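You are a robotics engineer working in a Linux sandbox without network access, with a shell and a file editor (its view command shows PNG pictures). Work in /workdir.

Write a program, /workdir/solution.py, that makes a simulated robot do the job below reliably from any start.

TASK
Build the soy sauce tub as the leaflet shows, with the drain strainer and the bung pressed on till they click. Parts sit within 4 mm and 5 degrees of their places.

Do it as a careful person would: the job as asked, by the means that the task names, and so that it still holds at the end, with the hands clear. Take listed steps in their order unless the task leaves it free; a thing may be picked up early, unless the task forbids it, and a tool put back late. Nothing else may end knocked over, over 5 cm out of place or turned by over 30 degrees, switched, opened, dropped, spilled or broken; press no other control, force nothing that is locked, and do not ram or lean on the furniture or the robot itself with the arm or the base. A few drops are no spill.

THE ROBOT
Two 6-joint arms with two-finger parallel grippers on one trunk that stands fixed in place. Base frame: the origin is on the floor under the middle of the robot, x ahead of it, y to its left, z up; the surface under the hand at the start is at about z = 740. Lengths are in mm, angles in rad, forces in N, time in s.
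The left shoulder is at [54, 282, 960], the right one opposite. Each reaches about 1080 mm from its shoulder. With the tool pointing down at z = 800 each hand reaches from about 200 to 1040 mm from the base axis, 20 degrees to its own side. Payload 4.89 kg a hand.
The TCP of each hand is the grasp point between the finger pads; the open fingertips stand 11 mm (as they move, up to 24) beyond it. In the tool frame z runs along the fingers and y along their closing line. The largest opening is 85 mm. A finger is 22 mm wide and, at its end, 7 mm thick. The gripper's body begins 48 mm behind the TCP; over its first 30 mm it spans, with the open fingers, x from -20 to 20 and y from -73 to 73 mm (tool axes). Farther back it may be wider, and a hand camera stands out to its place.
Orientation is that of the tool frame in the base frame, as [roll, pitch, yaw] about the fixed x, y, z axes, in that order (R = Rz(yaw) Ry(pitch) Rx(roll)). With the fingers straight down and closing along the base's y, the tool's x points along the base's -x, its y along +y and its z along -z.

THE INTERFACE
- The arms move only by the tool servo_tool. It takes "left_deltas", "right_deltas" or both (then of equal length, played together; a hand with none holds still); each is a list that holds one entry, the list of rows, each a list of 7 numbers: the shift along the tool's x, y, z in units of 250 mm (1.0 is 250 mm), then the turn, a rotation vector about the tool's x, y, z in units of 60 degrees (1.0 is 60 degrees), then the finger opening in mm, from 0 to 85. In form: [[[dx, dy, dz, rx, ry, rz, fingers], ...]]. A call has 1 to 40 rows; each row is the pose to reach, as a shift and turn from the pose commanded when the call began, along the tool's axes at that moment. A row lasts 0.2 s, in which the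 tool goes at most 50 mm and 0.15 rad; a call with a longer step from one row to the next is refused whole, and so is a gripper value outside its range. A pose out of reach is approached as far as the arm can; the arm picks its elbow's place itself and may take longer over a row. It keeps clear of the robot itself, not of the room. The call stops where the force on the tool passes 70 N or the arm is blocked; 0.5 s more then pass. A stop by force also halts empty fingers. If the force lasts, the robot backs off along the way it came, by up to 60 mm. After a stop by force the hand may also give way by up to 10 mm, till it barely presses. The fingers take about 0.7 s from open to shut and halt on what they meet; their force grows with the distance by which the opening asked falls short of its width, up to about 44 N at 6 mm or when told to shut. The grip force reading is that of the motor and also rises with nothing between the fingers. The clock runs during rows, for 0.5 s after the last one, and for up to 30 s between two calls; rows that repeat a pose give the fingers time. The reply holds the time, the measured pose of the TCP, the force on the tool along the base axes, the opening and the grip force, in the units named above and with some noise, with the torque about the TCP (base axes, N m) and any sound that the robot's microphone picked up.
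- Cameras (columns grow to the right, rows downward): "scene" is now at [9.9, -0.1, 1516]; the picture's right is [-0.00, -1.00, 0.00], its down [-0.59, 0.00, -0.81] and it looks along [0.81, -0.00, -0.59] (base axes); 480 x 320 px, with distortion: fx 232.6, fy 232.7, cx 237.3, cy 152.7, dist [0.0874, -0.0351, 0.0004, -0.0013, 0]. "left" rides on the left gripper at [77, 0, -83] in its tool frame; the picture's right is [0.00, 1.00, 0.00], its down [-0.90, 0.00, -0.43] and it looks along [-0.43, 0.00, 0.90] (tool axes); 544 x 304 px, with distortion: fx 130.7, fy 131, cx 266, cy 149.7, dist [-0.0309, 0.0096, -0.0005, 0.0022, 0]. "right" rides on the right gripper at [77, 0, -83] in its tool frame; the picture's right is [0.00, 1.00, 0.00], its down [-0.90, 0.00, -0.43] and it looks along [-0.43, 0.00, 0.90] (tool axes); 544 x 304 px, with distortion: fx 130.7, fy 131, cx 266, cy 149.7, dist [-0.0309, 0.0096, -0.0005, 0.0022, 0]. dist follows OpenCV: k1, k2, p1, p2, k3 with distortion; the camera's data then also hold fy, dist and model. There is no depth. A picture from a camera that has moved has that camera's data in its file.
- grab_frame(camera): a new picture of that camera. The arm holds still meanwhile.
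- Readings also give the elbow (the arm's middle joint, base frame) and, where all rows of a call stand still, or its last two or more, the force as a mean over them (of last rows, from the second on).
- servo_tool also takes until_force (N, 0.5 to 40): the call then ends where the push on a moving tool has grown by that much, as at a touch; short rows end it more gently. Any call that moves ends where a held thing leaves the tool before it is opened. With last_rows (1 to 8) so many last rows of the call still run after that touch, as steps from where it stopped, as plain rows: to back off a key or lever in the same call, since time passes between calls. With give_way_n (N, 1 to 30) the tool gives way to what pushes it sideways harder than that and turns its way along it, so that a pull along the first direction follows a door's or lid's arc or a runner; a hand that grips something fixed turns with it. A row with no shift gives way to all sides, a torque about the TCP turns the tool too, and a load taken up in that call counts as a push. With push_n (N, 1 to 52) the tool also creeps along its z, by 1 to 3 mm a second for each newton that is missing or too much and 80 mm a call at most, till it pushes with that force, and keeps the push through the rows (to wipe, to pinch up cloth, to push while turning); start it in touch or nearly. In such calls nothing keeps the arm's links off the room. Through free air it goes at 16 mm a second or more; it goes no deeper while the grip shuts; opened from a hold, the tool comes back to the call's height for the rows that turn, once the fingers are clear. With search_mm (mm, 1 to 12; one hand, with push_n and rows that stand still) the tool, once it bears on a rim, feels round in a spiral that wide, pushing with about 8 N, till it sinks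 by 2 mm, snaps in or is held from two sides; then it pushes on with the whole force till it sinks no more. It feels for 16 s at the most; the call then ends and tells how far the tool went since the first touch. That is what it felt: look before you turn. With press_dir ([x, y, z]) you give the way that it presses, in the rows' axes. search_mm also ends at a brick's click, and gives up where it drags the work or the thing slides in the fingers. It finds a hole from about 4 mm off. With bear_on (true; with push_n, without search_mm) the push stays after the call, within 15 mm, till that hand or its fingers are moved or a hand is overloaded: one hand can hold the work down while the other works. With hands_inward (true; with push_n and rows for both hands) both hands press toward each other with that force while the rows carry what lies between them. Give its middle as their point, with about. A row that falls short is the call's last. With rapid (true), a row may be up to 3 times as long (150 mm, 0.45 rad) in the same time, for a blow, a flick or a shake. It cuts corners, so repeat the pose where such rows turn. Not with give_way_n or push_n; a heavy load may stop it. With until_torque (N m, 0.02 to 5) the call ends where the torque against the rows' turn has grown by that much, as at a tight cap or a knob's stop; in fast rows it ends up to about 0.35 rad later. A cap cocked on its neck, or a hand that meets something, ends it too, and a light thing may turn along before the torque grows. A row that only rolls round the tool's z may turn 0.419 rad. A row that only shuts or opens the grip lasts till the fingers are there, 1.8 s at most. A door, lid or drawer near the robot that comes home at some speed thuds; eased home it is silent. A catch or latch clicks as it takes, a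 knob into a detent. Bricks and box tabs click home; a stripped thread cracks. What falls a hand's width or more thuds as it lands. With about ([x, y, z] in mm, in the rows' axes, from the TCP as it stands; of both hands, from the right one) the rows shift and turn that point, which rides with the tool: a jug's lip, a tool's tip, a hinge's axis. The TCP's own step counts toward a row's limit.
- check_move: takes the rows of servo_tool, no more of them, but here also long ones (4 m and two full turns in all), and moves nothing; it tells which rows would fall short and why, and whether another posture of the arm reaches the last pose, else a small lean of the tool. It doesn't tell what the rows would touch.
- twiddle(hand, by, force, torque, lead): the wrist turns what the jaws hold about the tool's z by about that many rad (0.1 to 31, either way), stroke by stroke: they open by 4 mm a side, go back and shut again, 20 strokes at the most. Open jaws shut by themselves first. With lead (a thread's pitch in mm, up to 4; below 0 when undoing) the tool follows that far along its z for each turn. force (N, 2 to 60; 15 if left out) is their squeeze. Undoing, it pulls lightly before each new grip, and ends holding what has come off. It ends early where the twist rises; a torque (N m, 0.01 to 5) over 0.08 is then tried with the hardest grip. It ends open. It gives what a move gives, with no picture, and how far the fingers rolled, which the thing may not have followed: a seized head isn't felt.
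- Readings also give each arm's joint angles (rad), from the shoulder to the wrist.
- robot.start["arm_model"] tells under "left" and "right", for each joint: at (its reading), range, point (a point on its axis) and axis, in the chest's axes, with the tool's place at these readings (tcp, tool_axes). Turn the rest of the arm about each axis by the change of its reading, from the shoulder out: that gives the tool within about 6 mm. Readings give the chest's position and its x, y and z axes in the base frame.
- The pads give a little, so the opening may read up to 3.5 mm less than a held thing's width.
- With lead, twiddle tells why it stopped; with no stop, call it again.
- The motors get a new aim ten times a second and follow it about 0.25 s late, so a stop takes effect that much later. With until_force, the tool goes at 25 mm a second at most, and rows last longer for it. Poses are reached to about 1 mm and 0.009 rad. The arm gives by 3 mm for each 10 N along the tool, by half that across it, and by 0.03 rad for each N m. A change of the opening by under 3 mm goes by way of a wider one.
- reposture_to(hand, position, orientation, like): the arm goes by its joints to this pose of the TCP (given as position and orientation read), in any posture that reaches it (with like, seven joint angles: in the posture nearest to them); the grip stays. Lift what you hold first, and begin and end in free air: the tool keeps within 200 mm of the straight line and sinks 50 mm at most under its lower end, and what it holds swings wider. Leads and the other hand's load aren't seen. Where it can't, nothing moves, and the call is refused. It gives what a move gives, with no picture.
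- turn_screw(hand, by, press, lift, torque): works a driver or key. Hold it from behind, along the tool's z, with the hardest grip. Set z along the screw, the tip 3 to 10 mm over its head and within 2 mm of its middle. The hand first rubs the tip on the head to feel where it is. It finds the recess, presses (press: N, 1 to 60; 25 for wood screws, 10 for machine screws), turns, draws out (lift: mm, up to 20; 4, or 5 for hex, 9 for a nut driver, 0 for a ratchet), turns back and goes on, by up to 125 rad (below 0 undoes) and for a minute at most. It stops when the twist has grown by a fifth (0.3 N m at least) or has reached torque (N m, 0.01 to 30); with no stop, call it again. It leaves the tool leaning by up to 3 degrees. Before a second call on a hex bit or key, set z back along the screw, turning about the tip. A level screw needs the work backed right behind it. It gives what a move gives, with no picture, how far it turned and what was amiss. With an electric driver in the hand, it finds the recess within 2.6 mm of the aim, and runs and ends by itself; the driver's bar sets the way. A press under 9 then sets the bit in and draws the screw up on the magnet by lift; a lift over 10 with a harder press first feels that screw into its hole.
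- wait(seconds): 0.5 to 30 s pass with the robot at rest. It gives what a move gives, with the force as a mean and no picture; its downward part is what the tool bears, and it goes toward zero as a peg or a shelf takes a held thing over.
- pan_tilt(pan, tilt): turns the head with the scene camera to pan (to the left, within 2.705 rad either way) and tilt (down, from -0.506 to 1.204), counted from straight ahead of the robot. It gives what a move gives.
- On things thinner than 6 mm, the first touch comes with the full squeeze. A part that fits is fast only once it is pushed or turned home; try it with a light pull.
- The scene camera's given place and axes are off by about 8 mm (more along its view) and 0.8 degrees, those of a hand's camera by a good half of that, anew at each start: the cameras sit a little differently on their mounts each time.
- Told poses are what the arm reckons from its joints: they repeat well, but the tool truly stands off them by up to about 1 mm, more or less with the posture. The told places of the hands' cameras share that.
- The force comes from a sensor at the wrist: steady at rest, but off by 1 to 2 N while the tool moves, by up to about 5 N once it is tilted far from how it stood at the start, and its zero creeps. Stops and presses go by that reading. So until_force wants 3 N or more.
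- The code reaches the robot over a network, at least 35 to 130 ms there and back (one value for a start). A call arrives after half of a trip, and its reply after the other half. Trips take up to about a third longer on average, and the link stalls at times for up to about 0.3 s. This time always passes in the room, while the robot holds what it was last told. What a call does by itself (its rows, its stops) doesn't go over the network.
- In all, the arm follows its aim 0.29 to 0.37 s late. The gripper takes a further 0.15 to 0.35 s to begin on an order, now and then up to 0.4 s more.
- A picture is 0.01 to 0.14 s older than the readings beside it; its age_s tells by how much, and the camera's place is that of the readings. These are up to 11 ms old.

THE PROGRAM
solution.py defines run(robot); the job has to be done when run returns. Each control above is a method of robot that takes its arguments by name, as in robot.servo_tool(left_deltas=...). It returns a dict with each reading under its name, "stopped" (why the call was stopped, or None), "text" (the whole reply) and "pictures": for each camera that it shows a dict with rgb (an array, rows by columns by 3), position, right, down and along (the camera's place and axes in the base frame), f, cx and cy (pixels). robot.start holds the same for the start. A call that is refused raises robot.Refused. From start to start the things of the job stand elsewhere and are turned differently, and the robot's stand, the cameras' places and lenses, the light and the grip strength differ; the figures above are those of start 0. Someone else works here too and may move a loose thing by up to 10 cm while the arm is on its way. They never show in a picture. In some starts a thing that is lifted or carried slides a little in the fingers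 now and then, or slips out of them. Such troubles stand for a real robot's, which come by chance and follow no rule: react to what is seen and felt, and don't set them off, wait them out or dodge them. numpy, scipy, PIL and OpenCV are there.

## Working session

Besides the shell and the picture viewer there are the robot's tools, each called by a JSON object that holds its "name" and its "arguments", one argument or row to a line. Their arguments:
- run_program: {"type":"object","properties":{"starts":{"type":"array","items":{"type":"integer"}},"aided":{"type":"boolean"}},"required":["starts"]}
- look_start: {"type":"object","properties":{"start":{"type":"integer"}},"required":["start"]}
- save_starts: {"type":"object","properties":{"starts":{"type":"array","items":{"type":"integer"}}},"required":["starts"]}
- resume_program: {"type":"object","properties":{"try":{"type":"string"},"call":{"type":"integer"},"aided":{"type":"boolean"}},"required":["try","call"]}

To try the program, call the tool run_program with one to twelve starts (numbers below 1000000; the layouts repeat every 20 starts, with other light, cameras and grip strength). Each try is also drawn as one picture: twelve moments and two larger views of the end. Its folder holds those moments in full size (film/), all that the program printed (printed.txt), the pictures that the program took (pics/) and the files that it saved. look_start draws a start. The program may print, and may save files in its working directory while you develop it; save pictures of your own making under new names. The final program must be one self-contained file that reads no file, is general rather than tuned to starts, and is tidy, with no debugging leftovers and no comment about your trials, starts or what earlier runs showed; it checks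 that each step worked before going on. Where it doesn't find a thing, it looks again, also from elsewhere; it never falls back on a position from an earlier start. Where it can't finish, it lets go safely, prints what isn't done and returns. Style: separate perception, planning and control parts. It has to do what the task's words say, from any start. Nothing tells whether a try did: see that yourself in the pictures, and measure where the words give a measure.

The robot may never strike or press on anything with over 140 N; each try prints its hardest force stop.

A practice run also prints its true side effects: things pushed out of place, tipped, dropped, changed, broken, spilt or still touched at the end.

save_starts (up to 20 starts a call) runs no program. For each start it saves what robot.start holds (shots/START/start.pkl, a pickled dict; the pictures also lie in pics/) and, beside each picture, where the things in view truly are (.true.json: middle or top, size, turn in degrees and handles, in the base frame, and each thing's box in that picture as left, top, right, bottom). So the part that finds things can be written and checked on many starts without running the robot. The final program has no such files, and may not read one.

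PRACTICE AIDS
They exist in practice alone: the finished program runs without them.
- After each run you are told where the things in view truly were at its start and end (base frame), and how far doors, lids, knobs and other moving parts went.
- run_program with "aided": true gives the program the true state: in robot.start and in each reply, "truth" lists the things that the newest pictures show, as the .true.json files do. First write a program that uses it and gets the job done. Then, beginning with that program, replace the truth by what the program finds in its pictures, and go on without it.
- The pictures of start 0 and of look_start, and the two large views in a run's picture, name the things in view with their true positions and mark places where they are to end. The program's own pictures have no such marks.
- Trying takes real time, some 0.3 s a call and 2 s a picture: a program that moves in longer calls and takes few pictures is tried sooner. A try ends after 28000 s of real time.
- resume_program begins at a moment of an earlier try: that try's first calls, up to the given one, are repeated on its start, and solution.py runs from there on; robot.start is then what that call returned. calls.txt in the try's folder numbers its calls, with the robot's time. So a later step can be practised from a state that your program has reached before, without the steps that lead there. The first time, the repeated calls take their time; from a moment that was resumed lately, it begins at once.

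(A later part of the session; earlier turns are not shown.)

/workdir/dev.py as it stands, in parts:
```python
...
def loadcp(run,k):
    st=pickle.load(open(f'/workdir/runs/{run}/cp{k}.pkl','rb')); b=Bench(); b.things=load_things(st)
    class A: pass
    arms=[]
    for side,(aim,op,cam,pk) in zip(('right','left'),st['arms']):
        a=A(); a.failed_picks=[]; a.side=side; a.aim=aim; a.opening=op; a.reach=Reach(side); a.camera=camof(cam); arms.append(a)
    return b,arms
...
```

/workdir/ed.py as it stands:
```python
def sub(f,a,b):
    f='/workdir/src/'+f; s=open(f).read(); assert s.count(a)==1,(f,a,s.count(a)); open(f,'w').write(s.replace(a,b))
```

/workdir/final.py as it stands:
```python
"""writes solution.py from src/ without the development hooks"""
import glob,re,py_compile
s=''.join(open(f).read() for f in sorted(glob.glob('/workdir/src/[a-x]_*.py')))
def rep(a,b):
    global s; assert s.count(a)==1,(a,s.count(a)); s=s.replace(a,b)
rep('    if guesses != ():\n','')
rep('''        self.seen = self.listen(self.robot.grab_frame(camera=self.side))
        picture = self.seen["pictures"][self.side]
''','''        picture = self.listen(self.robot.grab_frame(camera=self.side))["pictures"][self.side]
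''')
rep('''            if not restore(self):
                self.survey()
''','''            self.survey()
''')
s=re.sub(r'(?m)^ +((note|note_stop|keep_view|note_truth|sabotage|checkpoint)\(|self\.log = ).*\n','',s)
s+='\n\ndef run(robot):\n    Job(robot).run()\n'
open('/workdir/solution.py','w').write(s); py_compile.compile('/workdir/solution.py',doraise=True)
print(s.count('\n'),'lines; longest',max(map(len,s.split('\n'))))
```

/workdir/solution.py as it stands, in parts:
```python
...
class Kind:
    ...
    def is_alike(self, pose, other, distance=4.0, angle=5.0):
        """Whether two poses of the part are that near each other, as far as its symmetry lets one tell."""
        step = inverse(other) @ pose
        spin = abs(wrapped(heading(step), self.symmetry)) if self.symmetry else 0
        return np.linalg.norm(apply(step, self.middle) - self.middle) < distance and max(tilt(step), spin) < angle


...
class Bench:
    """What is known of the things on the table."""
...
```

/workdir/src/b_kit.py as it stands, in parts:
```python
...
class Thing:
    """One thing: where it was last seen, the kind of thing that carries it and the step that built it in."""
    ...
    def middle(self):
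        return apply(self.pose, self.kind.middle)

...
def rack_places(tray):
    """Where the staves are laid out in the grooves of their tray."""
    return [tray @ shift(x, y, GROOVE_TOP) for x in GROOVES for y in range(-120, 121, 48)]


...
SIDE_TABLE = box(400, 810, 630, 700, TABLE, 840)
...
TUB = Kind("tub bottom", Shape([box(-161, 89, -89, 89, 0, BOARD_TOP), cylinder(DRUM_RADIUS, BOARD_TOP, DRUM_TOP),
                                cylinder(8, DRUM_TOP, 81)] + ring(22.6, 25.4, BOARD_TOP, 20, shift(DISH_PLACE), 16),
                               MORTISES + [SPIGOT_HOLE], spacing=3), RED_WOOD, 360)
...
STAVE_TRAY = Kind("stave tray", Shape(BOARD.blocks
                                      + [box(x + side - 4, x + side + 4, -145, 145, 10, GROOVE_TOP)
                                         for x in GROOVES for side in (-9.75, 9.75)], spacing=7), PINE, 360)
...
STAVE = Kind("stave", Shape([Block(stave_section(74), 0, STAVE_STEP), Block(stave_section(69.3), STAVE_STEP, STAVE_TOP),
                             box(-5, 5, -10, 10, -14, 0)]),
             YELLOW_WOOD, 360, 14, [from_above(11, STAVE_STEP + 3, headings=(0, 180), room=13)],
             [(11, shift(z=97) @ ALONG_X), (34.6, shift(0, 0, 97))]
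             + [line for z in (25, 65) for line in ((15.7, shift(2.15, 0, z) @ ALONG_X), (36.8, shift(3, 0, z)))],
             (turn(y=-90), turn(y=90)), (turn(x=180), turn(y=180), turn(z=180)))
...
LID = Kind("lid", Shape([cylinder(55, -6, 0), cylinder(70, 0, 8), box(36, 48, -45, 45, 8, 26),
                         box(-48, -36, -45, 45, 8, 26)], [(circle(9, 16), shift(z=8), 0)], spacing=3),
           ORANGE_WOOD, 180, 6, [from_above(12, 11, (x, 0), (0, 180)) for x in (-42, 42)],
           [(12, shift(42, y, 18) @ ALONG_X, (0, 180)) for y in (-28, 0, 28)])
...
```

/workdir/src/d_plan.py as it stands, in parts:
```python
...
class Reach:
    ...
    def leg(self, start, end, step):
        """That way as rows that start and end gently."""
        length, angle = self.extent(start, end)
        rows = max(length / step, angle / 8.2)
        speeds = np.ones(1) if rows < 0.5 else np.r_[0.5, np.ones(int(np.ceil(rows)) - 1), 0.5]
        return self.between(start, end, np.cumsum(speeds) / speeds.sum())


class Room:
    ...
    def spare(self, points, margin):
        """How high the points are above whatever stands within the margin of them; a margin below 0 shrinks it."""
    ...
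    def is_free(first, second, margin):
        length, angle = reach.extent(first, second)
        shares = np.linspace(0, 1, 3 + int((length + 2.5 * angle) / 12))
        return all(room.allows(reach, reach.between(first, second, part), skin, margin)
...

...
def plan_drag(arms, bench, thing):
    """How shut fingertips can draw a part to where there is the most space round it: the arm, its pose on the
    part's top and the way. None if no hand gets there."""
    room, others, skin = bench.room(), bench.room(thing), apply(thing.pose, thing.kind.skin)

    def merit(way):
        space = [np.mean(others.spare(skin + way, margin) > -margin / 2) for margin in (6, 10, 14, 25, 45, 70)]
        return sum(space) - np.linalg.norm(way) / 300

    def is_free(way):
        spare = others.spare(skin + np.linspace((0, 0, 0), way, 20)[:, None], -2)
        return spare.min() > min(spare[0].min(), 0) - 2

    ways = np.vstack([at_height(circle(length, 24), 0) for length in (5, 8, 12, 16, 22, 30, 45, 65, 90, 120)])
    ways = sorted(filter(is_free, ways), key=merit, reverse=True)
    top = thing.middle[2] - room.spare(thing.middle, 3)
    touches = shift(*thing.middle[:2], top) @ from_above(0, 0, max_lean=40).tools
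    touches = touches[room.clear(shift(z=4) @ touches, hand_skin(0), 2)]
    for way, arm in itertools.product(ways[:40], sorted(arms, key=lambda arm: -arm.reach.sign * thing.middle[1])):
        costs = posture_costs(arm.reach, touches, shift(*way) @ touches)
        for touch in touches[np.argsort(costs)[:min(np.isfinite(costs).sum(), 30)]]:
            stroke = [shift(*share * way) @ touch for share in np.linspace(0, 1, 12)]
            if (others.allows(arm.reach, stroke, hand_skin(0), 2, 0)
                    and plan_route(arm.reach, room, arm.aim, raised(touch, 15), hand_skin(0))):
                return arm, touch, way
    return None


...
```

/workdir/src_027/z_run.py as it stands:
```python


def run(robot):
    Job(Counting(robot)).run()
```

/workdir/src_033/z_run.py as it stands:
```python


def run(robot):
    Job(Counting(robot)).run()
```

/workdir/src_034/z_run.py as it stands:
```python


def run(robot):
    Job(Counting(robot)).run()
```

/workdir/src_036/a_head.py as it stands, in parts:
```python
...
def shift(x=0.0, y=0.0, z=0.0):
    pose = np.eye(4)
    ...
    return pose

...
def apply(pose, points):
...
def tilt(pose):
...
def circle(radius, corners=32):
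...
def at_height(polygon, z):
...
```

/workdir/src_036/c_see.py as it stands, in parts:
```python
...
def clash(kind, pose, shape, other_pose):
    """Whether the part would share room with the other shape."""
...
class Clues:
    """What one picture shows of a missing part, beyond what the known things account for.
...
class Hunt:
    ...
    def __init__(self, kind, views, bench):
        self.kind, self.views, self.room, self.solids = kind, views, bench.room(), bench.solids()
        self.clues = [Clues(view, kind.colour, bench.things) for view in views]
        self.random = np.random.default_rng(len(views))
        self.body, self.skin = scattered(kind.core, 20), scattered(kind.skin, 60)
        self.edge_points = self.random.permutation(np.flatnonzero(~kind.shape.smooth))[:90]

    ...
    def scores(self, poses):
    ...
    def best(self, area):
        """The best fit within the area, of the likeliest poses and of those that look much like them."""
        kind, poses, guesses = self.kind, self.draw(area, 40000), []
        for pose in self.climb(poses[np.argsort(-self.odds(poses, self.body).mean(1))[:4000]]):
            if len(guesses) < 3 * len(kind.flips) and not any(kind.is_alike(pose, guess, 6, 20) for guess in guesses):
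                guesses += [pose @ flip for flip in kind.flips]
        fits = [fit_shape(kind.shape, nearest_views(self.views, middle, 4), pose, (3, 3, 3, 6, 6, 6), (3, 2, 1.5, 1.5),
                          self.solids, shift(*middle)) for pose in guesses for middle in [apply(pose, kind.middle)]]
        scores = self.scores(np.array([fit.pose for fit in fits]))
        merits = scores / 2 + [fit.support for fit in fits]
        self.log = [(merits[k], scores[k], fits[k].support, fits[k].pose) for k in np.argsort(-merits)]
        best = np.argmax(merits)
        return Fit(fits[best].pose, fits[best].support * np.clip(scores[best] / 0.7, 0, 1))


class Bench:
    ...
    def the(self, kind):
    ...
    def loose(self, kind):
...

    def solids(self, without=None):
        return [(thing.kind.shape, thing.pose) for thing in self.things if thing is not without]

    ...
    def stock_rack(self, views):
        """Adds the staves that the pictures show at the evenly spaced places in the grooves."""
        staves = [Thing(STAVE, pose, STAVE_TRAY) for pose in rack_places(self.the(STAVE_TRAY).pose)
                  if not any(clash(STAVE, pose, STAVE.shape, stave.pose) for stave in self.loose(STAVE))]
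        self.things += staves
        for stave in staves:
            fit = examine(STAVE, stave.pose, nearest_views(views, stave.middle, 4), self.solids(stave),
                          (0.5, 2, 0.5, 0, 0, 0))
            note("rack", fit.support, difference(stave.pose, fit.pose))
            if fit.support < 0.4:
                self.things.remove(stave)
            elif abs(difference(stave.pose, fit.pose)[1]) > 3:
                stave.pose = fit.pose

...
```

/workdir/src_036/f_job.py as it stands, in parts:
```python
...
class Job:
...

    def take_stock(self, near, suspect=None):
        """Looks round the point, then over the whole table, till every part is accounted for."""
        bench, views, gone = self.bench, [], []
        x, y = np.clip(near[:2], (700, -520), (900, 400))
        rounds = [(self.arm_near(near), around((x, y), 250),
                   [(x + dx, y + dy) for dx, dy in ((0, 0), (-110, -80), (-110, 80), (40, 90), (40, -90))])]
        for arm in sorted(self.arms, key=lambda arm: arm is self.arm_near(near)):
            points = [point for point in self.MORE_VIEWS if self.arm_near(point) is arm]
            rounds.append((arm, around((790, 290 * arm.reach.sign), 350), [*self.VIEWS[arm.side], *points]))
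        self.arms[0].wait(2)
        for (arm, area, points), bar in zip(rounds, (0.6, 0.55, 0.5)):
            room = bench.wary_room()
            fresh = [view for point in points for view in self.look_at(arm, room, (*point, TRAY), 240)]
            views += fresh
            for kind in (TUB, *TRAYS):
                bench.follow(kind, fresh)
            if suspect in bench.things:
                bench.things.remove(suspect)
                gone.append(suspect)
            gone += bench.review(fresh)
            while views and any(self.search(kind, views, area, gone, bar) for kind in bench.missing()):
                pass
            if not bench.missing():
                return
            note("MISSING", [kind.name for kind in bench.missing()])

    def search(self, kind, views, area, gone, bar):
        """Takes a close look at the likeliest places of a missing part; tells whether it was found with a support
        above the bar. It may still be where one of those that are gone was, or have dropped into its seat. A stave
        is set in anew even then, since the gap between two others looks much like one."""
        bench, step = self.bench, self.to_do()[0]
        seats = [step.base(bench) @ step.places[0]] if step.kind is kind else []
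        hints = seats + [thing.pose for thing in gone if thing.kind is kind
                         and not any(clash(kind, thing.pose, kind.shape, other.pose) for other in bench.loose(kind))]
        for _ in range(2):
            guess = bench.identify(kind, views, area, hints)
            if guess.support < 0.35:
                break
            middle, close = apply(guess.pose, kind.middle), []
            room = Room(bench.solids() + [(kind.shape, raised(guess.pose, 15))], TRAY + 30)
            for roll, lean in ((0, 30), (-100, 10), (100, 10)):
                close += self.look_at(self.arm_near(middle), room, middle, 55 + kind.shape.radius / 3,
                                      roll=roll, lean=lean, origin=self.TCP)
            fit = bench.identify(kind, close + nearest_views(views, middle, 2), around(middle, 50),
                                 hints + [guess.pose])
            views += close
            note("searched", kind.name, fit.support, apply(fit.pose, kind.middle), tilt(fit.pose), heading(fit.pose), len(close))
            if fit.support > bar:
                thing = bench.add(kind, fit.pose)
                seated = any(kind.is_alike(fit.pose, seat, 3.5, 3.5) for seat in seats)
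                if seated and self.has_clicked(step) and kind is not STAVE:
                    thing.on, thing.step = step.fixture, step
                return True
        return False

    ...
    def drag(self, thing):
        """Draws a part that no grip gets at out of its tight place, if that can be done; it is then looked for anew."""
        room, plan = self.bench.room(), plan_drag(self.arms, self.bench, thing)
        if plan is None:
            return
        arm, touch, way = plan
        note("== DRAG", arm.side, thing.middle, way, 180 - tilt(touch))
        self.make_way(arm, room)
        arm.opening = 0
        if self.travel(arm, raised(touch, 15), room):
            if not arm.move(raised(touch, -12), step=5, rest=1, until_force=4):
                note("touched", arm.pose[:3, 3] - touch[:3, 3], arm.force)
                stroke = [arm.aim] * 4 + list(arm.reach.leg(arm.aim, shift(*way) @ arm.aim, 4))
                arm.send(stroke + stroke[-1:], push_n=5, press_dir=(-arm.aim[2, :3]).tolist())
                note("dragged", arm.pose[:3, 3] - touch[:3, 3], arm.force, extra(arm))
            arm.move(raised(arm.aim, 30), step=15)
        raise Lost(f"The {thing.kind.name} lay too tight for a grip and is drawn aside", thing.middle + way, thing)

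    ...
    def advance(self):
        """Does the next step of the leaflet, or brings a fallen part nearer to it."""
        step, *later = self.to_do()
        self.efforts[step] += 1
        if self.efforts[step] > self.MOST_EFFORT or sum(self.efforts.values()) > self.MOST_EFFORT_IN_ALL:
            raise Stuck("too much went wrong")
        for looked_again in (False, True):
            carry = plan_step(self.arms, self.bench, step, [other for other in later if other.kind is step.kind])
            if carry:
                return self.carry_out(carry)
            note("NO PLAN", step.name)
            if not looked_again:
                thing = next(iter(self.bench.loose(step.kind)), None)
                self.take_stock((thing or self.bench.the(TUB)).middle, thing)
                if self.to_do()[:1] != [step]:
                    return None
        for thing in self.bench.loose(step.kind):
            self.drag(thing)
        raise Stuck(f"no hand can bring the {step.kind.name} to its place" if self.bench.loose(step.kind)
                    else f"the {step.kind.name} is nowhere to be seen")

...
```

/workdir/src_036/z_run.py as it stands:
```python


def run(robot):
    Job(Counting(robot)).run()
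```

View /workdir/v/a.png

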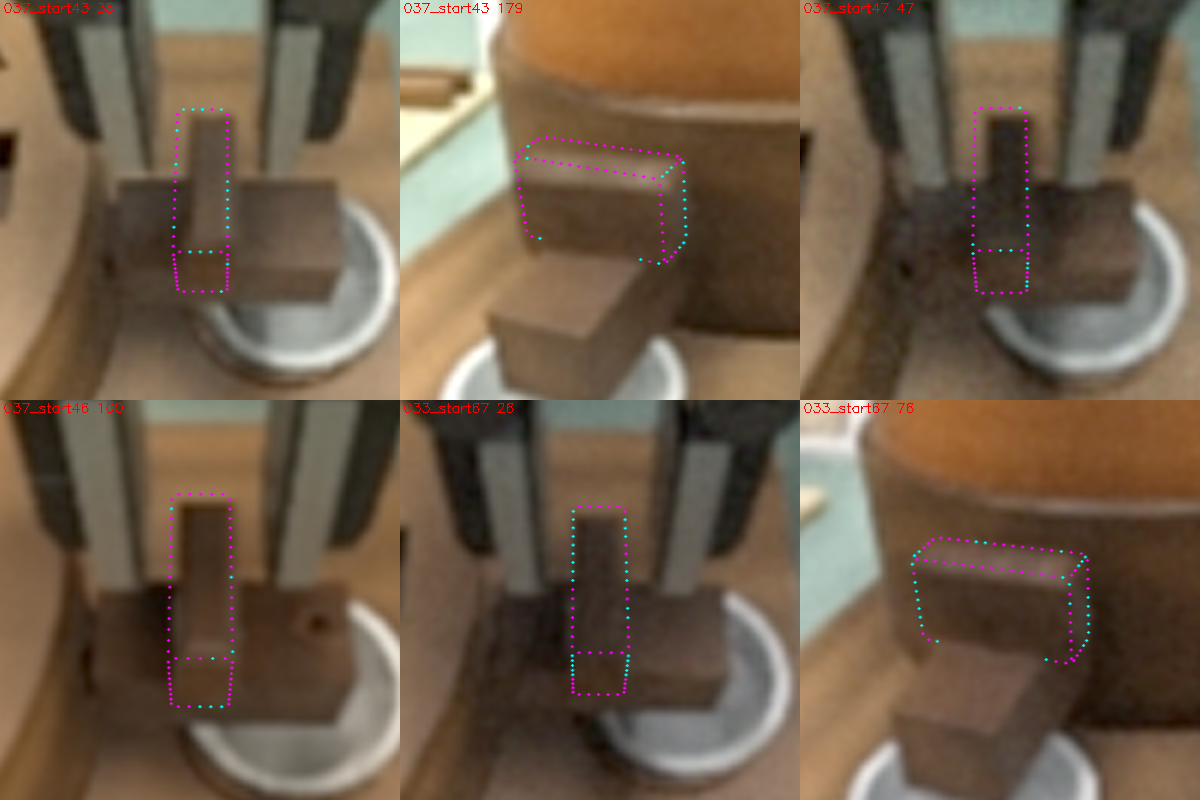

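```bash
cd /workdir; python - <<'E'
from ed import sub
sub('c_see.py','''        self.kind, self.views, self.room, self.solids = kind, views, bench.room(), bench.solids()
        self.clues = [Clues(view, kind.colour, bench.things) for view in views]
''','''        self.kind, self.views, self.room, self.solids = kind, views, bench.room(), bench.solids()
        self.clues, self.is_taken = [Clues(view, kind.colour, bench.things) for view in views], bench.is_taken
''')
sub('c_see.py','''        scores = self.scores(np.array([fit.pose for fit in fits]))
        merits = scores / 2''','''        scores = self.scores(np.array([fit.pose for fit in fits])) - [3 * self.is_taken(kind, fit.pose) for fit in fits]
        merits = scores / 2''')
sub('c_see.py','''    def solids(self, without=None):''','''    def is_taken(self, kind, pose):
        """Whether a loose part of that kind is known to be there already."""
        return any(clash(kind, pose, kind.shape, other.pose) for other in self.loose(kind))

    def solids(self, without=None):''')
sub('c_see.py','''        staves = [Thing(STAVE, pose, STAVE_TRAY) for pose in rack_places(self.the(STAVE_TRAY).pose)
                  if not any(clash(STAVE, pose, STAVE.shape, stave.pose) for stave in self.loose(STAVE))]''','''        staves = [Thing(STAVE, pose, STAVE_TRAY) for pose in rack_places(self.the(STAVE_TRAY).pose)
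                  if not self.is_taken(STAVE, pose)]''')
sub('f_job.py','''        hints = seats + [thing.pose for thing in gone if thing.kind is kind
                         and not any(clash(kind, thing.pose, kind.shape, other.pose) for other in bench.loose(kind))]''','''        hints = seats + [thing.pose for thing in gone if thing.kind is kind and not bench.is_taken(kind, thing.pose)]''')
sub('f_job.py','''    def take_stock(self, near, suspect=None):
        """Looks round the point, then over the whole table, till every part is accounted for."""''','''    def take_stock(self, near, suspect=None, bars=(0.6, 0.55, 0.5)):
        """Looks round the point, then over either half of the table, till every part is accounted for. bars are
        the supports that a find needs in these three rounds."""''')
sub('f_job.py','''zip(rounds, (0.6, 0.55, 0.5)):''','''zip(rounds, bars):''')
sub('f_job.py','''                self.take_stock((thing or self.bench.the(TUB)).middle, thing)''','''                self.take_stock((thing or self.bench.the(TUB)).middle, thing, (0.5, 0.47, 0.44))''')
sub('d_plan.py','''    """How shut fingertips can draw a part to where there is the most space round it: the arm, its pose on the
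    part's top and the way. None if no hand gets there."""
    room, others, skin = bench.room(), bench.room(thing), apply(thing.pose, thing.kind.skin)
''','''    """How shut fingertips can draw a part to where there is more space round it: the arm, its pose on the part's
    top and the way; None if they can't. As the part swings round the fingertips, only its waist needs a free way."""
    room, others, skin = bench.room(), bench.room(thing), apply(thing.pose, thing.kind.skin)
    waist = skin[np.linalg.norm((skin - thing.middle)[:, :2], axis=1) < 20]
''')
sub('d_plan.py','''        spare = others.spare(skin + np.linspace((0, 0, 0), way, 20)[:, None], -2)
        return spare.min() > min(spare[0].min(), 0) - 2

    ways = np.vstack([at_height(circle(length, 24), 0) for length in (5, 8, 12, 16, 22, 30, 45, 65, 90, 120)])
    ways = sorted(filter(is_free, ways), key=merit, reverse=True)
''','''        (x, y, _), spare = thing.middle + way, others.spare(waist + np.linspace((0, 0, 0), way, 20)[:, None], -2)
        return x > 650 and -570 < y < 470 and spare.min(initial=0) > spare[0].min(initial=0) - 2

    ways = [at_height(circle(length, 72), 0) for length in (8, 12, 16, 22, 30, 45, 65, 90, 120, 160, 210, 270)]
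    least = merit(np.zeros(3)) + 0.15
    ways = sorted((way for way in np.vstack(ways) if is_free(way) and merit(way) > least), key=merit, reverse=True)
''')
sub('d_plan.py','''    for way, arm in itertools.product(ways[:40], sorted(arms, key=lambda arm: -arm.reach.sign * thing.middle[1])):
''','''    for way, arm in itertools.product(ways[:15] + ways[15::len(ways) // 25 + 1],
                                      sorted(arms, key=lambda arm: -arm.reach.sign * thing.middle[1])):
''')
sub('d_plan.py','''np.linspace(0, 1, 12)]''','''np.linspace(0, 1, 24)]''')
sub('f_job.py','''                stroke = [arm.aim] * 4 + list(arm.reach.leg(arm.aim, shift(*way) @ arm.aim, 4))''','''                stride = max(np.linalg.norm(way) / 32, 4)
                stroke = [arm.aim] * 4 + list(arm.reach.leg(arm.aim, shift(*way) @ arm.aim, stride))''')
E
cat > x/d47.py <<'E'
import sys; sys.path.insert(0,'/workdir')
from dev import *
for run,k in (('037_start47',21),('037_start47',22),('037_start47',26),('037_start41',27),('037_start41',28),('037_start41',29),('037_start42',20),('037_start42',21)):
    b,arms=loadcp(run,k); kind=LID if '41' in run else STAVE
    for t in b.loose(kind):
        if t.racked if kind is STAVE else 0: continue
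        t0=time.time(); d=plan_drag(arms,b,t); print(run,k,t.middle,d and (d[0].side,d[2],180-tilt(d[1])),'%.0fs'%(time.time()-t0),flush=True)
E
python x/d47.py; python x/cover.py rail
```

```text
037_start47 21 [939.69  58.73 748.1 ] ('left', array([-270.,    0.,    0.]), np.float64(20.00000000000003)) 0s
037_start47 22 [912.51  60.19 747.98] ('left', array([-210.,    0.,    0.]), np.float64(15.0)) 0s
037_start47 26 [902.97  58.13 747.61] ('left', array([-210.,    0.,    0.]), np.float64(15.0)) 0s
037_start41 27 [751.35 141.73 772.55] ('left', array([ 7.81, 44.32,  0.  ]), np.float64(0.0)) 1s
037_start41 28 [765.11 179.73 772.89] None 1s
037_start41 29 [766.41 180.59 773.03] None 1s
037_start42 20 [968.73  97.83 758.18] ('left', array([  0., 270.,   0.]), np.float64(25.00000000000003)) 0s
037_start42 21 [971.96 100.01 750.9 ] ('left', array([-51.62,  73.72,   0.  ]), np.float64(25.00000000000003)) 0s
850.5 -90 ('d(16,0;0)tg.', 4.525933027267456)
850.5 90 ('d(15,5;0)tg.', 3.738555431365967)
852 -90 ('d(12,0;0)tg.', 3.5215885639190674)
852 90 ('d(12,0;0)tg.', 3.630599021911621)
856 -90 ('d(8,0;0)tg.', 4.025475978851318)
856 90 ('tg.', 1.8569703102111816)
860 -90 ('tg.', 1.7966935634613037)
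860 90 ('tg.', 1.8459751605987549)
865 -90 ('tg.', 1.903390884399414)
865 90 ('tg.', 1.9438889026641846)
872 -90 ('tg.', 1.751143217086792)
872 90 ('tg.', 1.762899398803711)
880 -90 ('d(-13,9;0)tg.', 3.616624355316162)
880 90 ('d(-14,6;0)tg.', 3.886794090270996)
```

```bash
cd /workdir; python - <<'E'
from ed import sub
sub('d_plan.py','''    waist = skin[np.linalg.norm((skin - thing.middle)[:, :2], axis=1) < 20]
''','''    outline = (skin - thing.middle)[:, :2]
    waist = skin[np.linalg.norm(outline, axis=1) < np.abs(outline @ circle(1, 24).T).max(0).min() + 1]
''')
sub('d_plan.py','''        return x > 650 and -570 < y < 470 and spare.min(initial=0) > spare[0].min(initial=0) - 2''','''        return 650 < x < 950 and -570 < y < 470 and spare.min() > min(spare[0].min(), 0) - 2''')
E
python x/d47.py; (timeout 500 python x/cover.py 0 40 stave > v/c1.txt &  timeout 500 python x/cover.py 40 40 stave > v/c2.txt; wait); cat v/c1.txt v/c2.txt | awk '{print $7}' | sed -E 's/\([^)]*\)//g' | sort | uniq -c | sort -rn; grep -hE "X|d\(" v/c1.txt v/c2.txt
```

```text
037_start47 21 [939.69  58.73 748.1 ] ('left', array([-270.,    0.,    0.]), np.float64(20.00000000000003)) 0s
037_start47 22 [912.51  60.19 747.98] ('left', array([-210.,    0.,    0.]), np.float64(15.0)) 0s
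037_start47 26 [902.97  58.13 747.61] ('left', array([-210.,    0.,    0.]), np.float64(15.0)) 0s
037_start41 27 [751.35 141.73 772.55] ('left', array([ 7.81, 44.32,  0.  ]), np.float64(0.0)) 2s
037_start41 28 [765.11 179.73 772.89] None 2s
037_start41 29 [766.41 180.59 773.03] None 2s
037_start42 20 [968.73  97.83 758.18] ('left', array([-23.53, 268.97,   0.  ]), np.float64(25.00000000000003)) 0s
037_start42 21 [971.96 100.01 750.9 ] ('left', array([-51.62,  73.72,   0.  ]), np.float64(25.00000000000003)) 0s
     24 g.
     12 tg.
      8 tog.
      8 tgo.
      8 go.
      4 t.
      4 otg.
      4 odtg.
      2 odg.
      1 tgog.
      1 og.
      1 oddg.
      1 oX
      1 dg.
      1 .
stave 1  6 (904,31,761) tilt 95 od(-154,41;25)d(-89,-7;0)g. 6s
stave 9  6 (776,199,757) tilt 89 od(-22,-38;0)g. 6s
stave 14  2 (789,261,766) tilt 90 od(-7,-89;4)g. 4s
stave 15 12 (895,73,756) tilt 89 d(-210,0;4)g. 3s
stave 41  8 (945,255,760) tilt 90 od(0,120;4)tg. 3s
stave 50 10 (867,63,747) tilt 89 od(-210,0;4)tg. 5s
stave 62  6 (878,278,757) tilt 89 od(-13,9;0)tg. 4s
stave 63  6 (781,239,760) tilt 91 od(-11,-64;0)tg. 5s
stave 74  3 (850,237,766) tilt 89 oX 4s
```

```bash
cd /workdir; cat x/inject.py x/until.py; cat resume.txt build.sh; (python sim.py 0 1 2 3 4 5 6 7 8 9 > v/s1.txt & python sim.py 10 11 12 13 14 15 16 17 18 19 > v/s2.txt; wait); cat v/s1.txt v/s2.txt | cut -c1-150; rm -f log.txt
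```

```text
ARMED = []


def sabotage(job, arm, way, step):
    if step != 32 or not ARMED:
        return
    carry, poses = ARMED.pop(), [arm.aim]
    for goal in way:
        poses += list(arm.reach.leg(poses[-1], goal, step))
    poses = poses[1:] + poses[-1:] * 3
    k = RNG.integers(0, len(poses) - 2)
    note("INJECT row", k, "of", len(poses))
    if k > 6:
        arm.follow(poses[:k - 5]); poses, k = poses[k - 5:], 5
    rows = arm.rows(poses[:k + 5])
    for row in rows[max(k - 1, 0):]:
        row[6] = float(carry.grip.width + 12)
    arm.read(arm.robot.servo_tool(**{arm.side + "_deltas": [rows]}))
    arm.aim, arm.opening = arm.pose, carry.grip.width + 12
    arm.gap = 0
    job.check_hold(carry)


def run(robot):
    global RNG
    RNG = np.random.default_rng(int(robot.start["left_position"][0] * 10 + robot.start["right_position"][0] * 1000))
    job = Job(Counting(robot))
    others = [0, 1, 2, 3, 16, 17, 18, 19]
    chosen = [LEAFLET[k] for k in [*RNG.choice(range(4, 16), STAVE_DROPS, replace=False), *RNG.choice(others, OTHER_DROPS, replace=False)]]
    if robot.start["time_s"] > 1 and not os.path.exists("/workdir/inject_on_resume"):
        chosen = []
    plain = job.carry_out

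    def carry_out(carry):
        ARMED[:] = [carry] * (carry.step in chosen)
        if ARMED:
            chosen.remove(carry.step)
        plain(carry)

    job.carry_out = carry_out
    job.run()


STAVE_DROPS, OTHER_DROPS = 2, 2


def run(robot):
    """goes on for two leaflet steps only"""
    job = Job(Counting(robot))
    plain, left = job.advance, []

    def advance():
        left.append(len(job.to_do()))
        if left[0] - left[-1] >= 1:
            raise Stuck("enough")
        plain()

    job.advance = advance
    job.run()
#!/bin/bash
cd /workdir; cat src/[a-y]_*.py ${1:-src/z_run.py} > solution.py; python -m py_compile solution.py && wc -l solution.py
The tub is built.
0 [871.6 -30.4] 9 notouch 0 sim 496 cpu 11 slowest 0.7 r10 l0 r0 r0 l50(05) r35(00) r40(01) l40(02) l30(11) l25(12) l30(10) l35(13) l0(14) l30(04) l25
The tub is built.
1 [845.  -22.3] -2 notouch 0 sim 492 cpu 12 slowest 0.7 r5 l0 r0 r0 l50(05) r30(00) r40(01) l30(04) l30(11) l25(12) l30(10) l0(13) l0(14) l30(03) l5(0
The tub is built.
2 [859.9 -33.1] -5 notouch 0 sim 487 cpu 12 slowest 0.7 r10 l0 r0 r0 r50(00) r40(01) l40(02) l25(05) l35(13) l25(12) l30(11) l40(10) l0(14) l15(04) l1
The tub is built.
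3 [840.6 -60.6] -9 notouch 0 sim 478 cpu 11 slowest 0.7 r0 l0 r0 r0 r35(00) r40(01) l45(02) l30(05) l30(11) l25(12) l25(13) l5(14) l40(10) l15(04) l25
The tub is built.
4 [868.  -33.3] -2 notouch 0 sim 487 cpu 11 slowest 0.7 r10 l0 r0 r0 r50(00) r40(01) r50(02) l30(05) l30(11) l25(12) l30(10) l30(13) l0(14) l30(04) l3
The tub is built.
5 [849. -32.] 0 notouch 0 sim 494 cpu 11 slowest 0.6 r5 l0 r0 r0 l50(05) r30(00) r40(01) l30(04) l30(11) l30(12) l30(10) l30(13) l0(14) l30(03) l10(02
The tub is built.
6 [862.6 -46. ] 8 notouch 0 sim 496 cpu 11 slowest 0.6 r5 l0 r0 r0 l50(05) r30(00) r40(01) l40(02) l30(11) l25(12) l30(10) l30(13) l0(14) l25(04) l25(
The tub is built.
7 [873.8 -66.8] -6 notouch 0 sim 483 cpu 11 slowest 0.6 r10 l0 r0 r0 r50(00) r40(01) r50(02) l35(05) l35(13) l30(11) l25(12) l40(10) l25(14) l35(04) l
The tub is built.
8 [860.9 -37.5] -4 notouch 0 sim 490 cpu 11 slowest 0.6 r10 l0 r0 r0 r50(00) r40(01) l40(02) l30(05) l30(11) l25(12) l30(13) l40(10) l5(14) l30(04) l2
The tub is built.
9 [872.  -67.4] 1 notouch 0 sim 489 cpu 11 slowest 0.6 r5 l0 r0 r0 r50(00) r40(01) r50(02) l40(03) l35(13) l25(12) l30(11) l40(10) l0(14) l30(05) l30(
The tub is built.
10 [870.9 -64.5] -4 notouch 0 sim 490 cpu 11 slowest 0.7 r5 l0 r0 r0 r50(00) r40(01) r50(02) l35(05) l35(13) l25(12) l30(11) l40(10) l5(14) l30(04) l2
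The tub is built.
11 [843.  -31.3] -2 notouch 0 sim 493 cpu 11 slowest 0.7 r5 l0 r0 r0 l50(05) r30(00) r40(01) l30(04) l30(11) l25(12) l30(10) l0(13) l0(14) l30(03) l5(
The tub is built.
12 [826. -73.] 0 notouch 0 sim 492 cpu 11 slowest 0.7 r0 l0 r0 r0 l50(05) r30(00) r40(01) l30(04) l25(12) l30(11) l30(10) l30(13) l0(14) l30(03) l10(0
The tub is built.
13 [870. -74.] 0 notouch 0 sim 487 cpu 11 slowest 0.6 r5 l0 r0 r0 r50(00) r40(01) r50(02) l40(03) l35(13) l30(11) l40(10) l30(12) l0(14) l30(05) l30(0
The tub is built.
14 [873.  -66.9] -3 notouch 0 sim 489 cpu 11 slowest 0.6 r10 l0 r0 r0 r50(00) r40(01) r50(02) l35(05) l35(13) l30(11) l40(10) l30(12) l0(14) l35(04) l
The tub is built.
15 [872.  -72.3] -2 notouch 0 sim 489 cpu 11 slowest 0.6 r5 l0 r0 r0 r50(00) r40(01) r50(02) l40(03) l35(13) l25(12) l30(11) l40(10) l0(14) l30(05) l3
The tub is built.
16 [834.5 -36.7] 10 notouch 0 sim 493 cpu 11 slowest 0.6 r5 l0 r0 r0 l35(13) r30(00) r40(01) l30(05) l25(12) l30(11) l40(10) l0(02) l0(14) l25(04) l25
The tub is built.
17 [845.  -32.1] 3 notouch 0 sim 493 cpu 11 slowest 0.6 r5 l0 r0 r0 l35(13) r30(00) r40(01) l30(05) l25(12) l30(11) l40(10) l0(02) l0(15) l30(04) l10(
The tub is built.
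18 [840.8 -55.8] -6 notouch 0 sim 480 cpu 11 slowest 0.6 r0 l0 r0 r0 r40(00) r40(01) l40(02) l30(05) l30(11) l30(12) l25(13) l40(10) l25(14) l15(04) l
The tub is built.
19 [857.  -58.6] -1 notouch 0 sim 484 cpu 10 slowest 0.6 r5 l0 r0 r0 r50(00) r40(01) r50(02) l35(05) l30(11) l25(12) l30(10) l30(13) l0(14) l30(04) l3
cat: resume.txt: No such file or directory
```

```bash
cd /workdir; echo /workdir/runs/037_start47/cp21.pkl > resume.txt; ./build.sh x/until.py; cp -r src src_038
```

```text
2293 solution.py
```

{"name": "resume_program", "arguments": {
  "try": "037_start47",
  "call": 392,
  "aided": true
}}

```text
start 47: the program ran to its end; ended at 1040 s after 98 calls; force stops 0; side effects: none; picture: runs/038_start47/film.png
truly, at the start (base frame, mm): tub bottom middle [838.0, -63.0, 780.0], turned -96.0 degrees; stave middle [820.0, 355.0, 812.0], turned -90.0 degrees; stave middle [820.0, 307.0, 812.0], turned -90.0 degrees; stave middle [820.0, 259.0, 812.0], turned -90.0 degrees; stave middle [820.0, 211.0, 812.0], turned -90.0 degrees; stave middle [820.0, 163.0, 812.0], turned -90.0 degrees; stave middle [820.0, 115.0, 812.0], turned -90.0 degrees; stave middle [915.0, 355.0, 812.0], turned -90.0 degrees; stave middle [915.0, 307.0, 812.0], turned -90.0 degrees; stave middle [915.0, 259.0, 812.0], turned -90.0 degrees; stave middle [915.0, 211.0, 812.0], turned -90.0 degrees; stave middle [915.0, 163.0, 812.0], turned -90.0 degrees; stave middle [915.0, 115.0, 812.0], turned -90.0 degrees; broad hoop middle [871.0, -263.0, 763.0], turned -90.0 degrees; narrow hoop middle [701.0, -263.0, 758.0], turned -90.0 degrees; drip dish middle [738.0, 135.0, 757.0], turned -90.0 degrees
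truly, at the end (base frame, mm): tub bottom middle [838.0, -63.0, 780.0], turned -96.0 degrees; stave middle [835.0, -120.0, 860.0], turned 144.0 degrees; stave middle [867.0, -132.0, 860.0], turned 174.0 degrees; stave middle [900.0, -127.0, 860.0], turned -155.0 degrees; stave middle [927.0, -106.0, 860.0], turned -125.0 degrees; stave middle [809.0, -60.0, 860.0], turned 83.0 degrees; stave middle [940.0, -74.0, 860.0], turned -97.0 degrees; stave middle [821.0, -28.0, 860.0], turned 54.0 degrees; stave middle [814.0, -93.0, 860.0], turned 114.0 degrees; stave middle [934.0, -41.0, 860.0], turned -66.0 degrees; stave middle [913.0, -14.0, 860.0], turned -36.0 degrees; stave middle [881.0, -1.0, 860.0], turned -6.0 degrees; stave middle [848.0, -7.0, 860.0], turned 24.0 degrees; broad hoop middle [871.0, -263.0, 763.0], turned -90.0 degrees; narrow hoop middle [714.0, -297.0, 758.0], turned -91.0 degrees; drip dish middle [752.0, -54.0, 763.0], turned -87.0 degrees
The stave lay too tight for a grip and is drawn aside; looking again.
The stave is laid down for a better grip; looking again.
Stopped: enough. Not done: broad hoop, narrow hoop, lid, bung.
```

```bash
cd /workdir; rm -f resume.txt; python final.py; wc -l solution.py; awk 'length>120' solution.py; grep -nE "note\(|note_|sabotage|checkpoint|restore\(|keep_view|pickle|open\(|self\.log|self\.seen|import " solution.py; python -m pyflakes solution.py 2>&1 | head; diff final_034.py.txt solution.py | head -220
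```

```text
2141 lines; longest 120
2141 solution.py
6:import collections
7:import functools
8:import itertools
9:import re
11:import cv2
12:import numpy as np
13:from scipy import fft, ndimage
14:from scipy.optimize import linear_sum_assignment
15:from scipy.spatial.transform import Rotation
python3.13: No module named pyflakes
290c290,291
<     which may be turned by the headings about the part's z. The more of the pads bears, the better they hold."""
---
>     which may be turned by the headings about the part's z. The more of the pads bears, the better they hold;
>     their rims don't count, since they slide off."""
295,297c296,299
<         between = y[(np.abs(x) < 11) & (z < tip) & (z > tip - 30) & (np.abs(y) < width / 2 + 12)]
<         bearing = min(np.sum(between > width / 2 - 2), np.sum(between < 2 - width / 2))
<         if bearing >= 5 and np.abs(between).max() < width / 2 + 1.5:
---
>         between = (np.abs(x) < 11) & (z < tip) & (z > tip - 30) & (np.abs(y) < width / 2 + 12)
>         held = y[between & (np.abs(x) < 9) & (z < tip - 3.5)]
>         bearing = min(np.sum(held > width / 2 - 2), np.sum(held < 2 - width / 2))
>         if bearing >= 4 and np.abs(y[between]).max() < width / 2 + 1.5:
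327c329,330
<     return [Grip(width, *zip(*options), 10, min(4, width / 3)) for width, options in found.items()]
---
>     return [Grip(width, tools, np.add(costs, penalty), room, min(4, width / 3)) for width, options in found.items()
>             for tools, costs in [zip(*options)] for room, penalty in ((10, 0), (4, 30))]
431a435
> SIDE_TABLE = box(400, 810, 630, 700, TABLE, 840)
919c923
<         self.clues = [Clues(view, kind.colour, bench.things) for view in views]
---
>         self.clues, self.is_taken = [Clues(view, kind.colour, bench.things) for view in views], bench.is_taken
984c988
<         scores = self.scores(np.array([fit.pose for fit in fits]))
---
>         scores = self.scores(np.array([fit.pose for fit in fits])) - [3 * self.is_taken(kind, fit.pose) for fit in fits]
1007a1012,1015
>     def is_taken(self, kind, pose):
>         """Whether a loose part of that kind is known to be there already."""
>         return any(clash(kind, pose, kind.shape, other.pose) for other in self.loose(kind))
> 
1111c1119
<                   if not any(clash(STAVE, pose, STAVE.shape, stave.pose) for stave in self.loose(STAVE))]
---
>                   if not self.is_taken(STAVE, pose)]
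1135,1136c1143,1144
<         """The best fit of a missing part, however it lies. hints are poses in which it may well be; they and an
<         upright pose are preferred where they fit about as well. It counts for less where a pick came to nothing."""
---
>         """The best fit of a missing part in the area, however it lies. hints are poses in which it may well be; they
>         and an upright pose are preferred where they fit about as well. It counts for less where a pick failed."""
1137a1146,1147
>         hints = [pose for pose in hints for x, y, _ in [apply(pose, kind.middle)]
>                  if area[0] < x < area[1] and area[2] < y < area[3]]
1252c1262
<         """things are (shape, pose); behind them all the leaflet leans back."""
---
>         """things are (shape, pose); behind them all the leaflet leans back, and on their left is a higher table."""
1254c1264,1265
<         self._add(LEAFLET_SPACE, shift(*-self.CORNER))
---
>         for block in (LEAFLET_SPACE, SIDE_TABLE):
>             self._add(block, shift(*-self.CORNER))
1353a1365,1396
> def plan_drag(arms, bench, thing):
>     """How shut fingertips can draw a part to where there is more space round it: the arm, its pose on the part's
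>     top and the way; None if they can't. As the part swings round the fingertips, only its waist needs a free way."""
>     room, others, skin = bench.room(), bench.room(thing), apply(thing.pose, thing.kind.skin)
>     outline = (skin - thing.middle)[:, :2]
>     waist = skin[np.linalg.norm(outline, axis=1) < np.abs(outline @ circle(1, 24).T).max(0).min() + 1]
> 
>     def merit(way):
>         space = [np.mean(others.spare(skin + way, margin) > -margin / 2) for margin in (6, 10, 14, 25, 45, 70)]
>         return sum(space) - np.linalg.norm(way) / 300
> 
>     def is_free(way):
>         (x, y, _), spare = thing.middle + way, others.spare(waist + np.linspace((0, 0, 0), way, 20)[:, None], -2)
>         return 650 < x < 950 and -570 < y < 470 and spare.min() > min(spare[0].min(), 0) - 2
> 
>     ways = [at_height(circle(length, 72), 0) for length in (8, 12, 16, 22, 30, 45, 65, 90, 120, 160, 210, 270)]
>     least = merit(np.zeros(3)) + 0.15
>     ways = sorted((way for way in np.vstack(ways) if is_free(way) and merit(way) > least), key=merit, reverse=True)
>     top = thing.middle[2] - room.spare(thing.middle, 3)
>     touches = shift(*thing.middle[:2], top) @ from_above(0, 0, max_lean=40).tools
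>     touches = touches[room.clear(shift(z=4) @ touches, hand_skin(0), 2)]
>     for way, arm in itertools.product(ways[:15] + ways[15::len(ways) // 25 + 1],
>                                       sorted(arms, key=lambda arm: -arm.reach.sign * thing.middle[1])):
>         costs = posture_costs(arm.reach, touches, shift(*way) @ touches)
>         for touch in touches[np.argsort(costs)[:min(np.isfinite(costs).sum(), 30)]]:
>             stroke = [shift(*share * way) @ touch for share in np.linspace(0, 1, 24)]
>             if (others.allows(arm.reach, stroke, hand_skin(0), 2, 0)
>                     and plan_route(arm.reach, room, arm.aim, raised(touch, 15), hand_skin(0))):
>                 return arm, touch, way
>     return None
> 
> 
1516a1560,1562
>     # The opened hand has to rise straight off the part; that is tried on the part alone, aloft and turned as placed.
>     aloft = shift(*(700, 0, 1300) - step.places[0][:3, 3]) @ step.places[0]
>     alone = Room([(step.kind.shape, aloft)])
1519,1520c1565,1568
<             costs, tools, places = carry_options(arm, bench, thing, grip, step,
<                                                  pick_costs(arm, thing, grip, (room, room_without(thing))))
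---
>             costs = pick_costs(arm, thing, grip, (room, room_without(thing)))
>             usable = np.flatnonzero(np.isfinite(costs))
>             costs[usable[~alone.clear(aloft @ grip.tools[usable], hand_skin(grip.release), 1)]] = np.inf
>             costs, tools, places = carry_options(arm, bench, thing, grip, step, costs)
1534,1535c1582
<         if (Room([(step.kind.shape, part)]).clear(end, hand_skin(grip.release), 1).all()
<                 and plan_route(reach, room_without(carry.thing), carry.thing.pose @ carry.tool, entry, carry.skin())
---
>         if (plan_route(reach, room_without(carry.thing), carry.thing.pose @ carry.tool, entry, carry.skin())
1672c1719
<     MOST_EFFORT, MOST_EFFORT_IN_ALL = 9, 45
---
>     MOST_EFFORT, MOST_EFFORT_IN_ALL = 12, 45
1763,1764c1810,1812
<     def take_stock(self, near, suspect=None):
<         """Looks round the point, then over the whole table, till every part is accounted for."""
---
>     def take_stock(self, near, suspect=None, bars=(0.6, 0.55, 0.5)):
>         """Looks round the point, then over either half of the table, till every part is accounted for. bars are
>         the supports that a find needs in these three rounds."""
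1773c1821
<         for (arm, area, points), bar in zip(rounds, (0.6, 0.55, 0.5)):
---
>         for (arm, area, points), bar in zip(rounds, bars):
1794,1795c1842
<         hints = seats + [thing.pose for thing in gone if thing.kind is kind
<                          and not any(clash(kind, thing.pose, kind.shape, other.pose) for other in bench.loose(kind))]
---
>         hints = seats + [thing.pose for thing in gone if thing.kind is kind and not bench.is_taken(kind, thing.pose)]
1819,1820c1866,1867
<         """Takes the hand over the part and sees from there whether it still lies as it did. The strainer has to
<         fit better than the others, since its steel takes on the colour of the tray."""
---
>         """Takes the hand over the part and sees from there whether it still lies as it did. A part that has been
>         moved a little may fit its old place fairly well, so a fair fit does only after a search, or for a stave."""
1829c1876,1877
<         if fit.support < (0.5 if thing.kind is STRAINER else 0.4):
---
>         searched_for = any(other.kind is thing.kind for other in self.bench.missed)
>         if fit.support < (0.4 if searched_for or thing.kind is STAVE else 0.6):
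1976a2025,2040
>     def drag(self, thing):
>         """Draws a part that no grip gets at out of its tight place, if that can be done; it is then looked for anew."""
>         room, plan = self.bench.room(), plan_drag(self.arms, self.bench, thing)
>         if plan is None:
>             return
>         arm, touch, way = plan
>         self.make_way(arm, room)
>         arm.opening = 0
>         if self.travel(arm, raised(touch, 15), room):
>             if not arm.move(raised(touch, -12), step=5, rest=1, until_force=4):
>                 stride = max(np.linalg.norm(way) / 32, 4)
>                 stroke = [arm.aim] * 4 + list(arm.reach.leg(arm.aim, shift(*way) @ arm.aim, stride))
>                 arm.send(stroke + stroke[-1:], push_n=5, press_dir=(-arm.aim[2, :3]).tolist())
>             arm.move(raised(arm.aim, 30), step=15)
>         raise Lost(f"The {thing.kind.name} lay too tight for a grip and is drawn aside", thing.middle + way, thing)
> 
2025c2089
<                 self.take_stock((thing or self.bench.the(TUB)).middle, thing)
---
>                 self.take_stock((thing or self.bench.the(TUB)).middle, thing, (0.5, 0.47, 0.44))
2027a2092,2093
>         for thing in self.bench.loose(step.kind):
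>             self.drag(thing)
```

```bash
cd /workdir; python - <<'E'
from ed import sub
sub('f_job.py','''                seated = any(kind.is_alike(fit.pose, seat, 3.5, 3.5) for seat in seats)''','''                seated = fit.support > Bench.SURE and any(kind.is_alike(fit.pose, seat, 3.5, 3.5) for seat in seats)''')
E
python sim.py 2 16 | cut -c1-80; rm -f log.txt; python final.py; awk 'length>120' solution.py; python -m py_compile solution.py; rm -rf src_039; cp -r src src_039; cp solution.py final_039.py.txt; sed -n 1,30p solution.py; tail -12 solution.py
```

```text
The tub is built.
2 [859.9 -33.1] -5 notouch 0 sim 487 cpu 14 slowest 0.8 r10 l0 r0 r0 r50(00) r40
The tub is built.
16 [834.5 -36.7] 10 notouch 0 sim 493 cpu 14 slowest 0.7 r5 l0 r0 r0 l35(13) r30
2141 lines; longest 120
"""Builds the soy sauce tub of the leaflet with two arms.

The file has five parts: geometry, the shapes of the kit, perception, planning and control, and the job
itself. Lengths are in mm, forces in N and angles in degrees; poses are 4 x 4 matrices.
"""
import collections
import functools
import itertools
import re

import cv2
import numpy as np
from scipy import fft, ndimage
from scipy.optimize import linear_sum_assignment
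from scipy.spatial.transform import Rotation


# ======================================================================================================
# Geometry
# ======================================================================================================

def shift(x=0.0, y=0.0, z=0.0):
    pose = np.eye(4)
    pose[:3, 3] = x, y, z
    return pose


def turn(x=0.0, y=0.0, z=0.0):
    """The turn with this rotation vector."""
    pose = np.eye(4)
        try:
            self.survey()
            self.build()
            print("The tub is built.")
        except Exception as trouble:
            undone = ", ".join(step.name for step in self.to_do()) or "the last check"
            print(f"Stopped: {trouble}. Not done: {undone}.")
        self.withdraw()


def run(robot):
    Job(robot).run()
```

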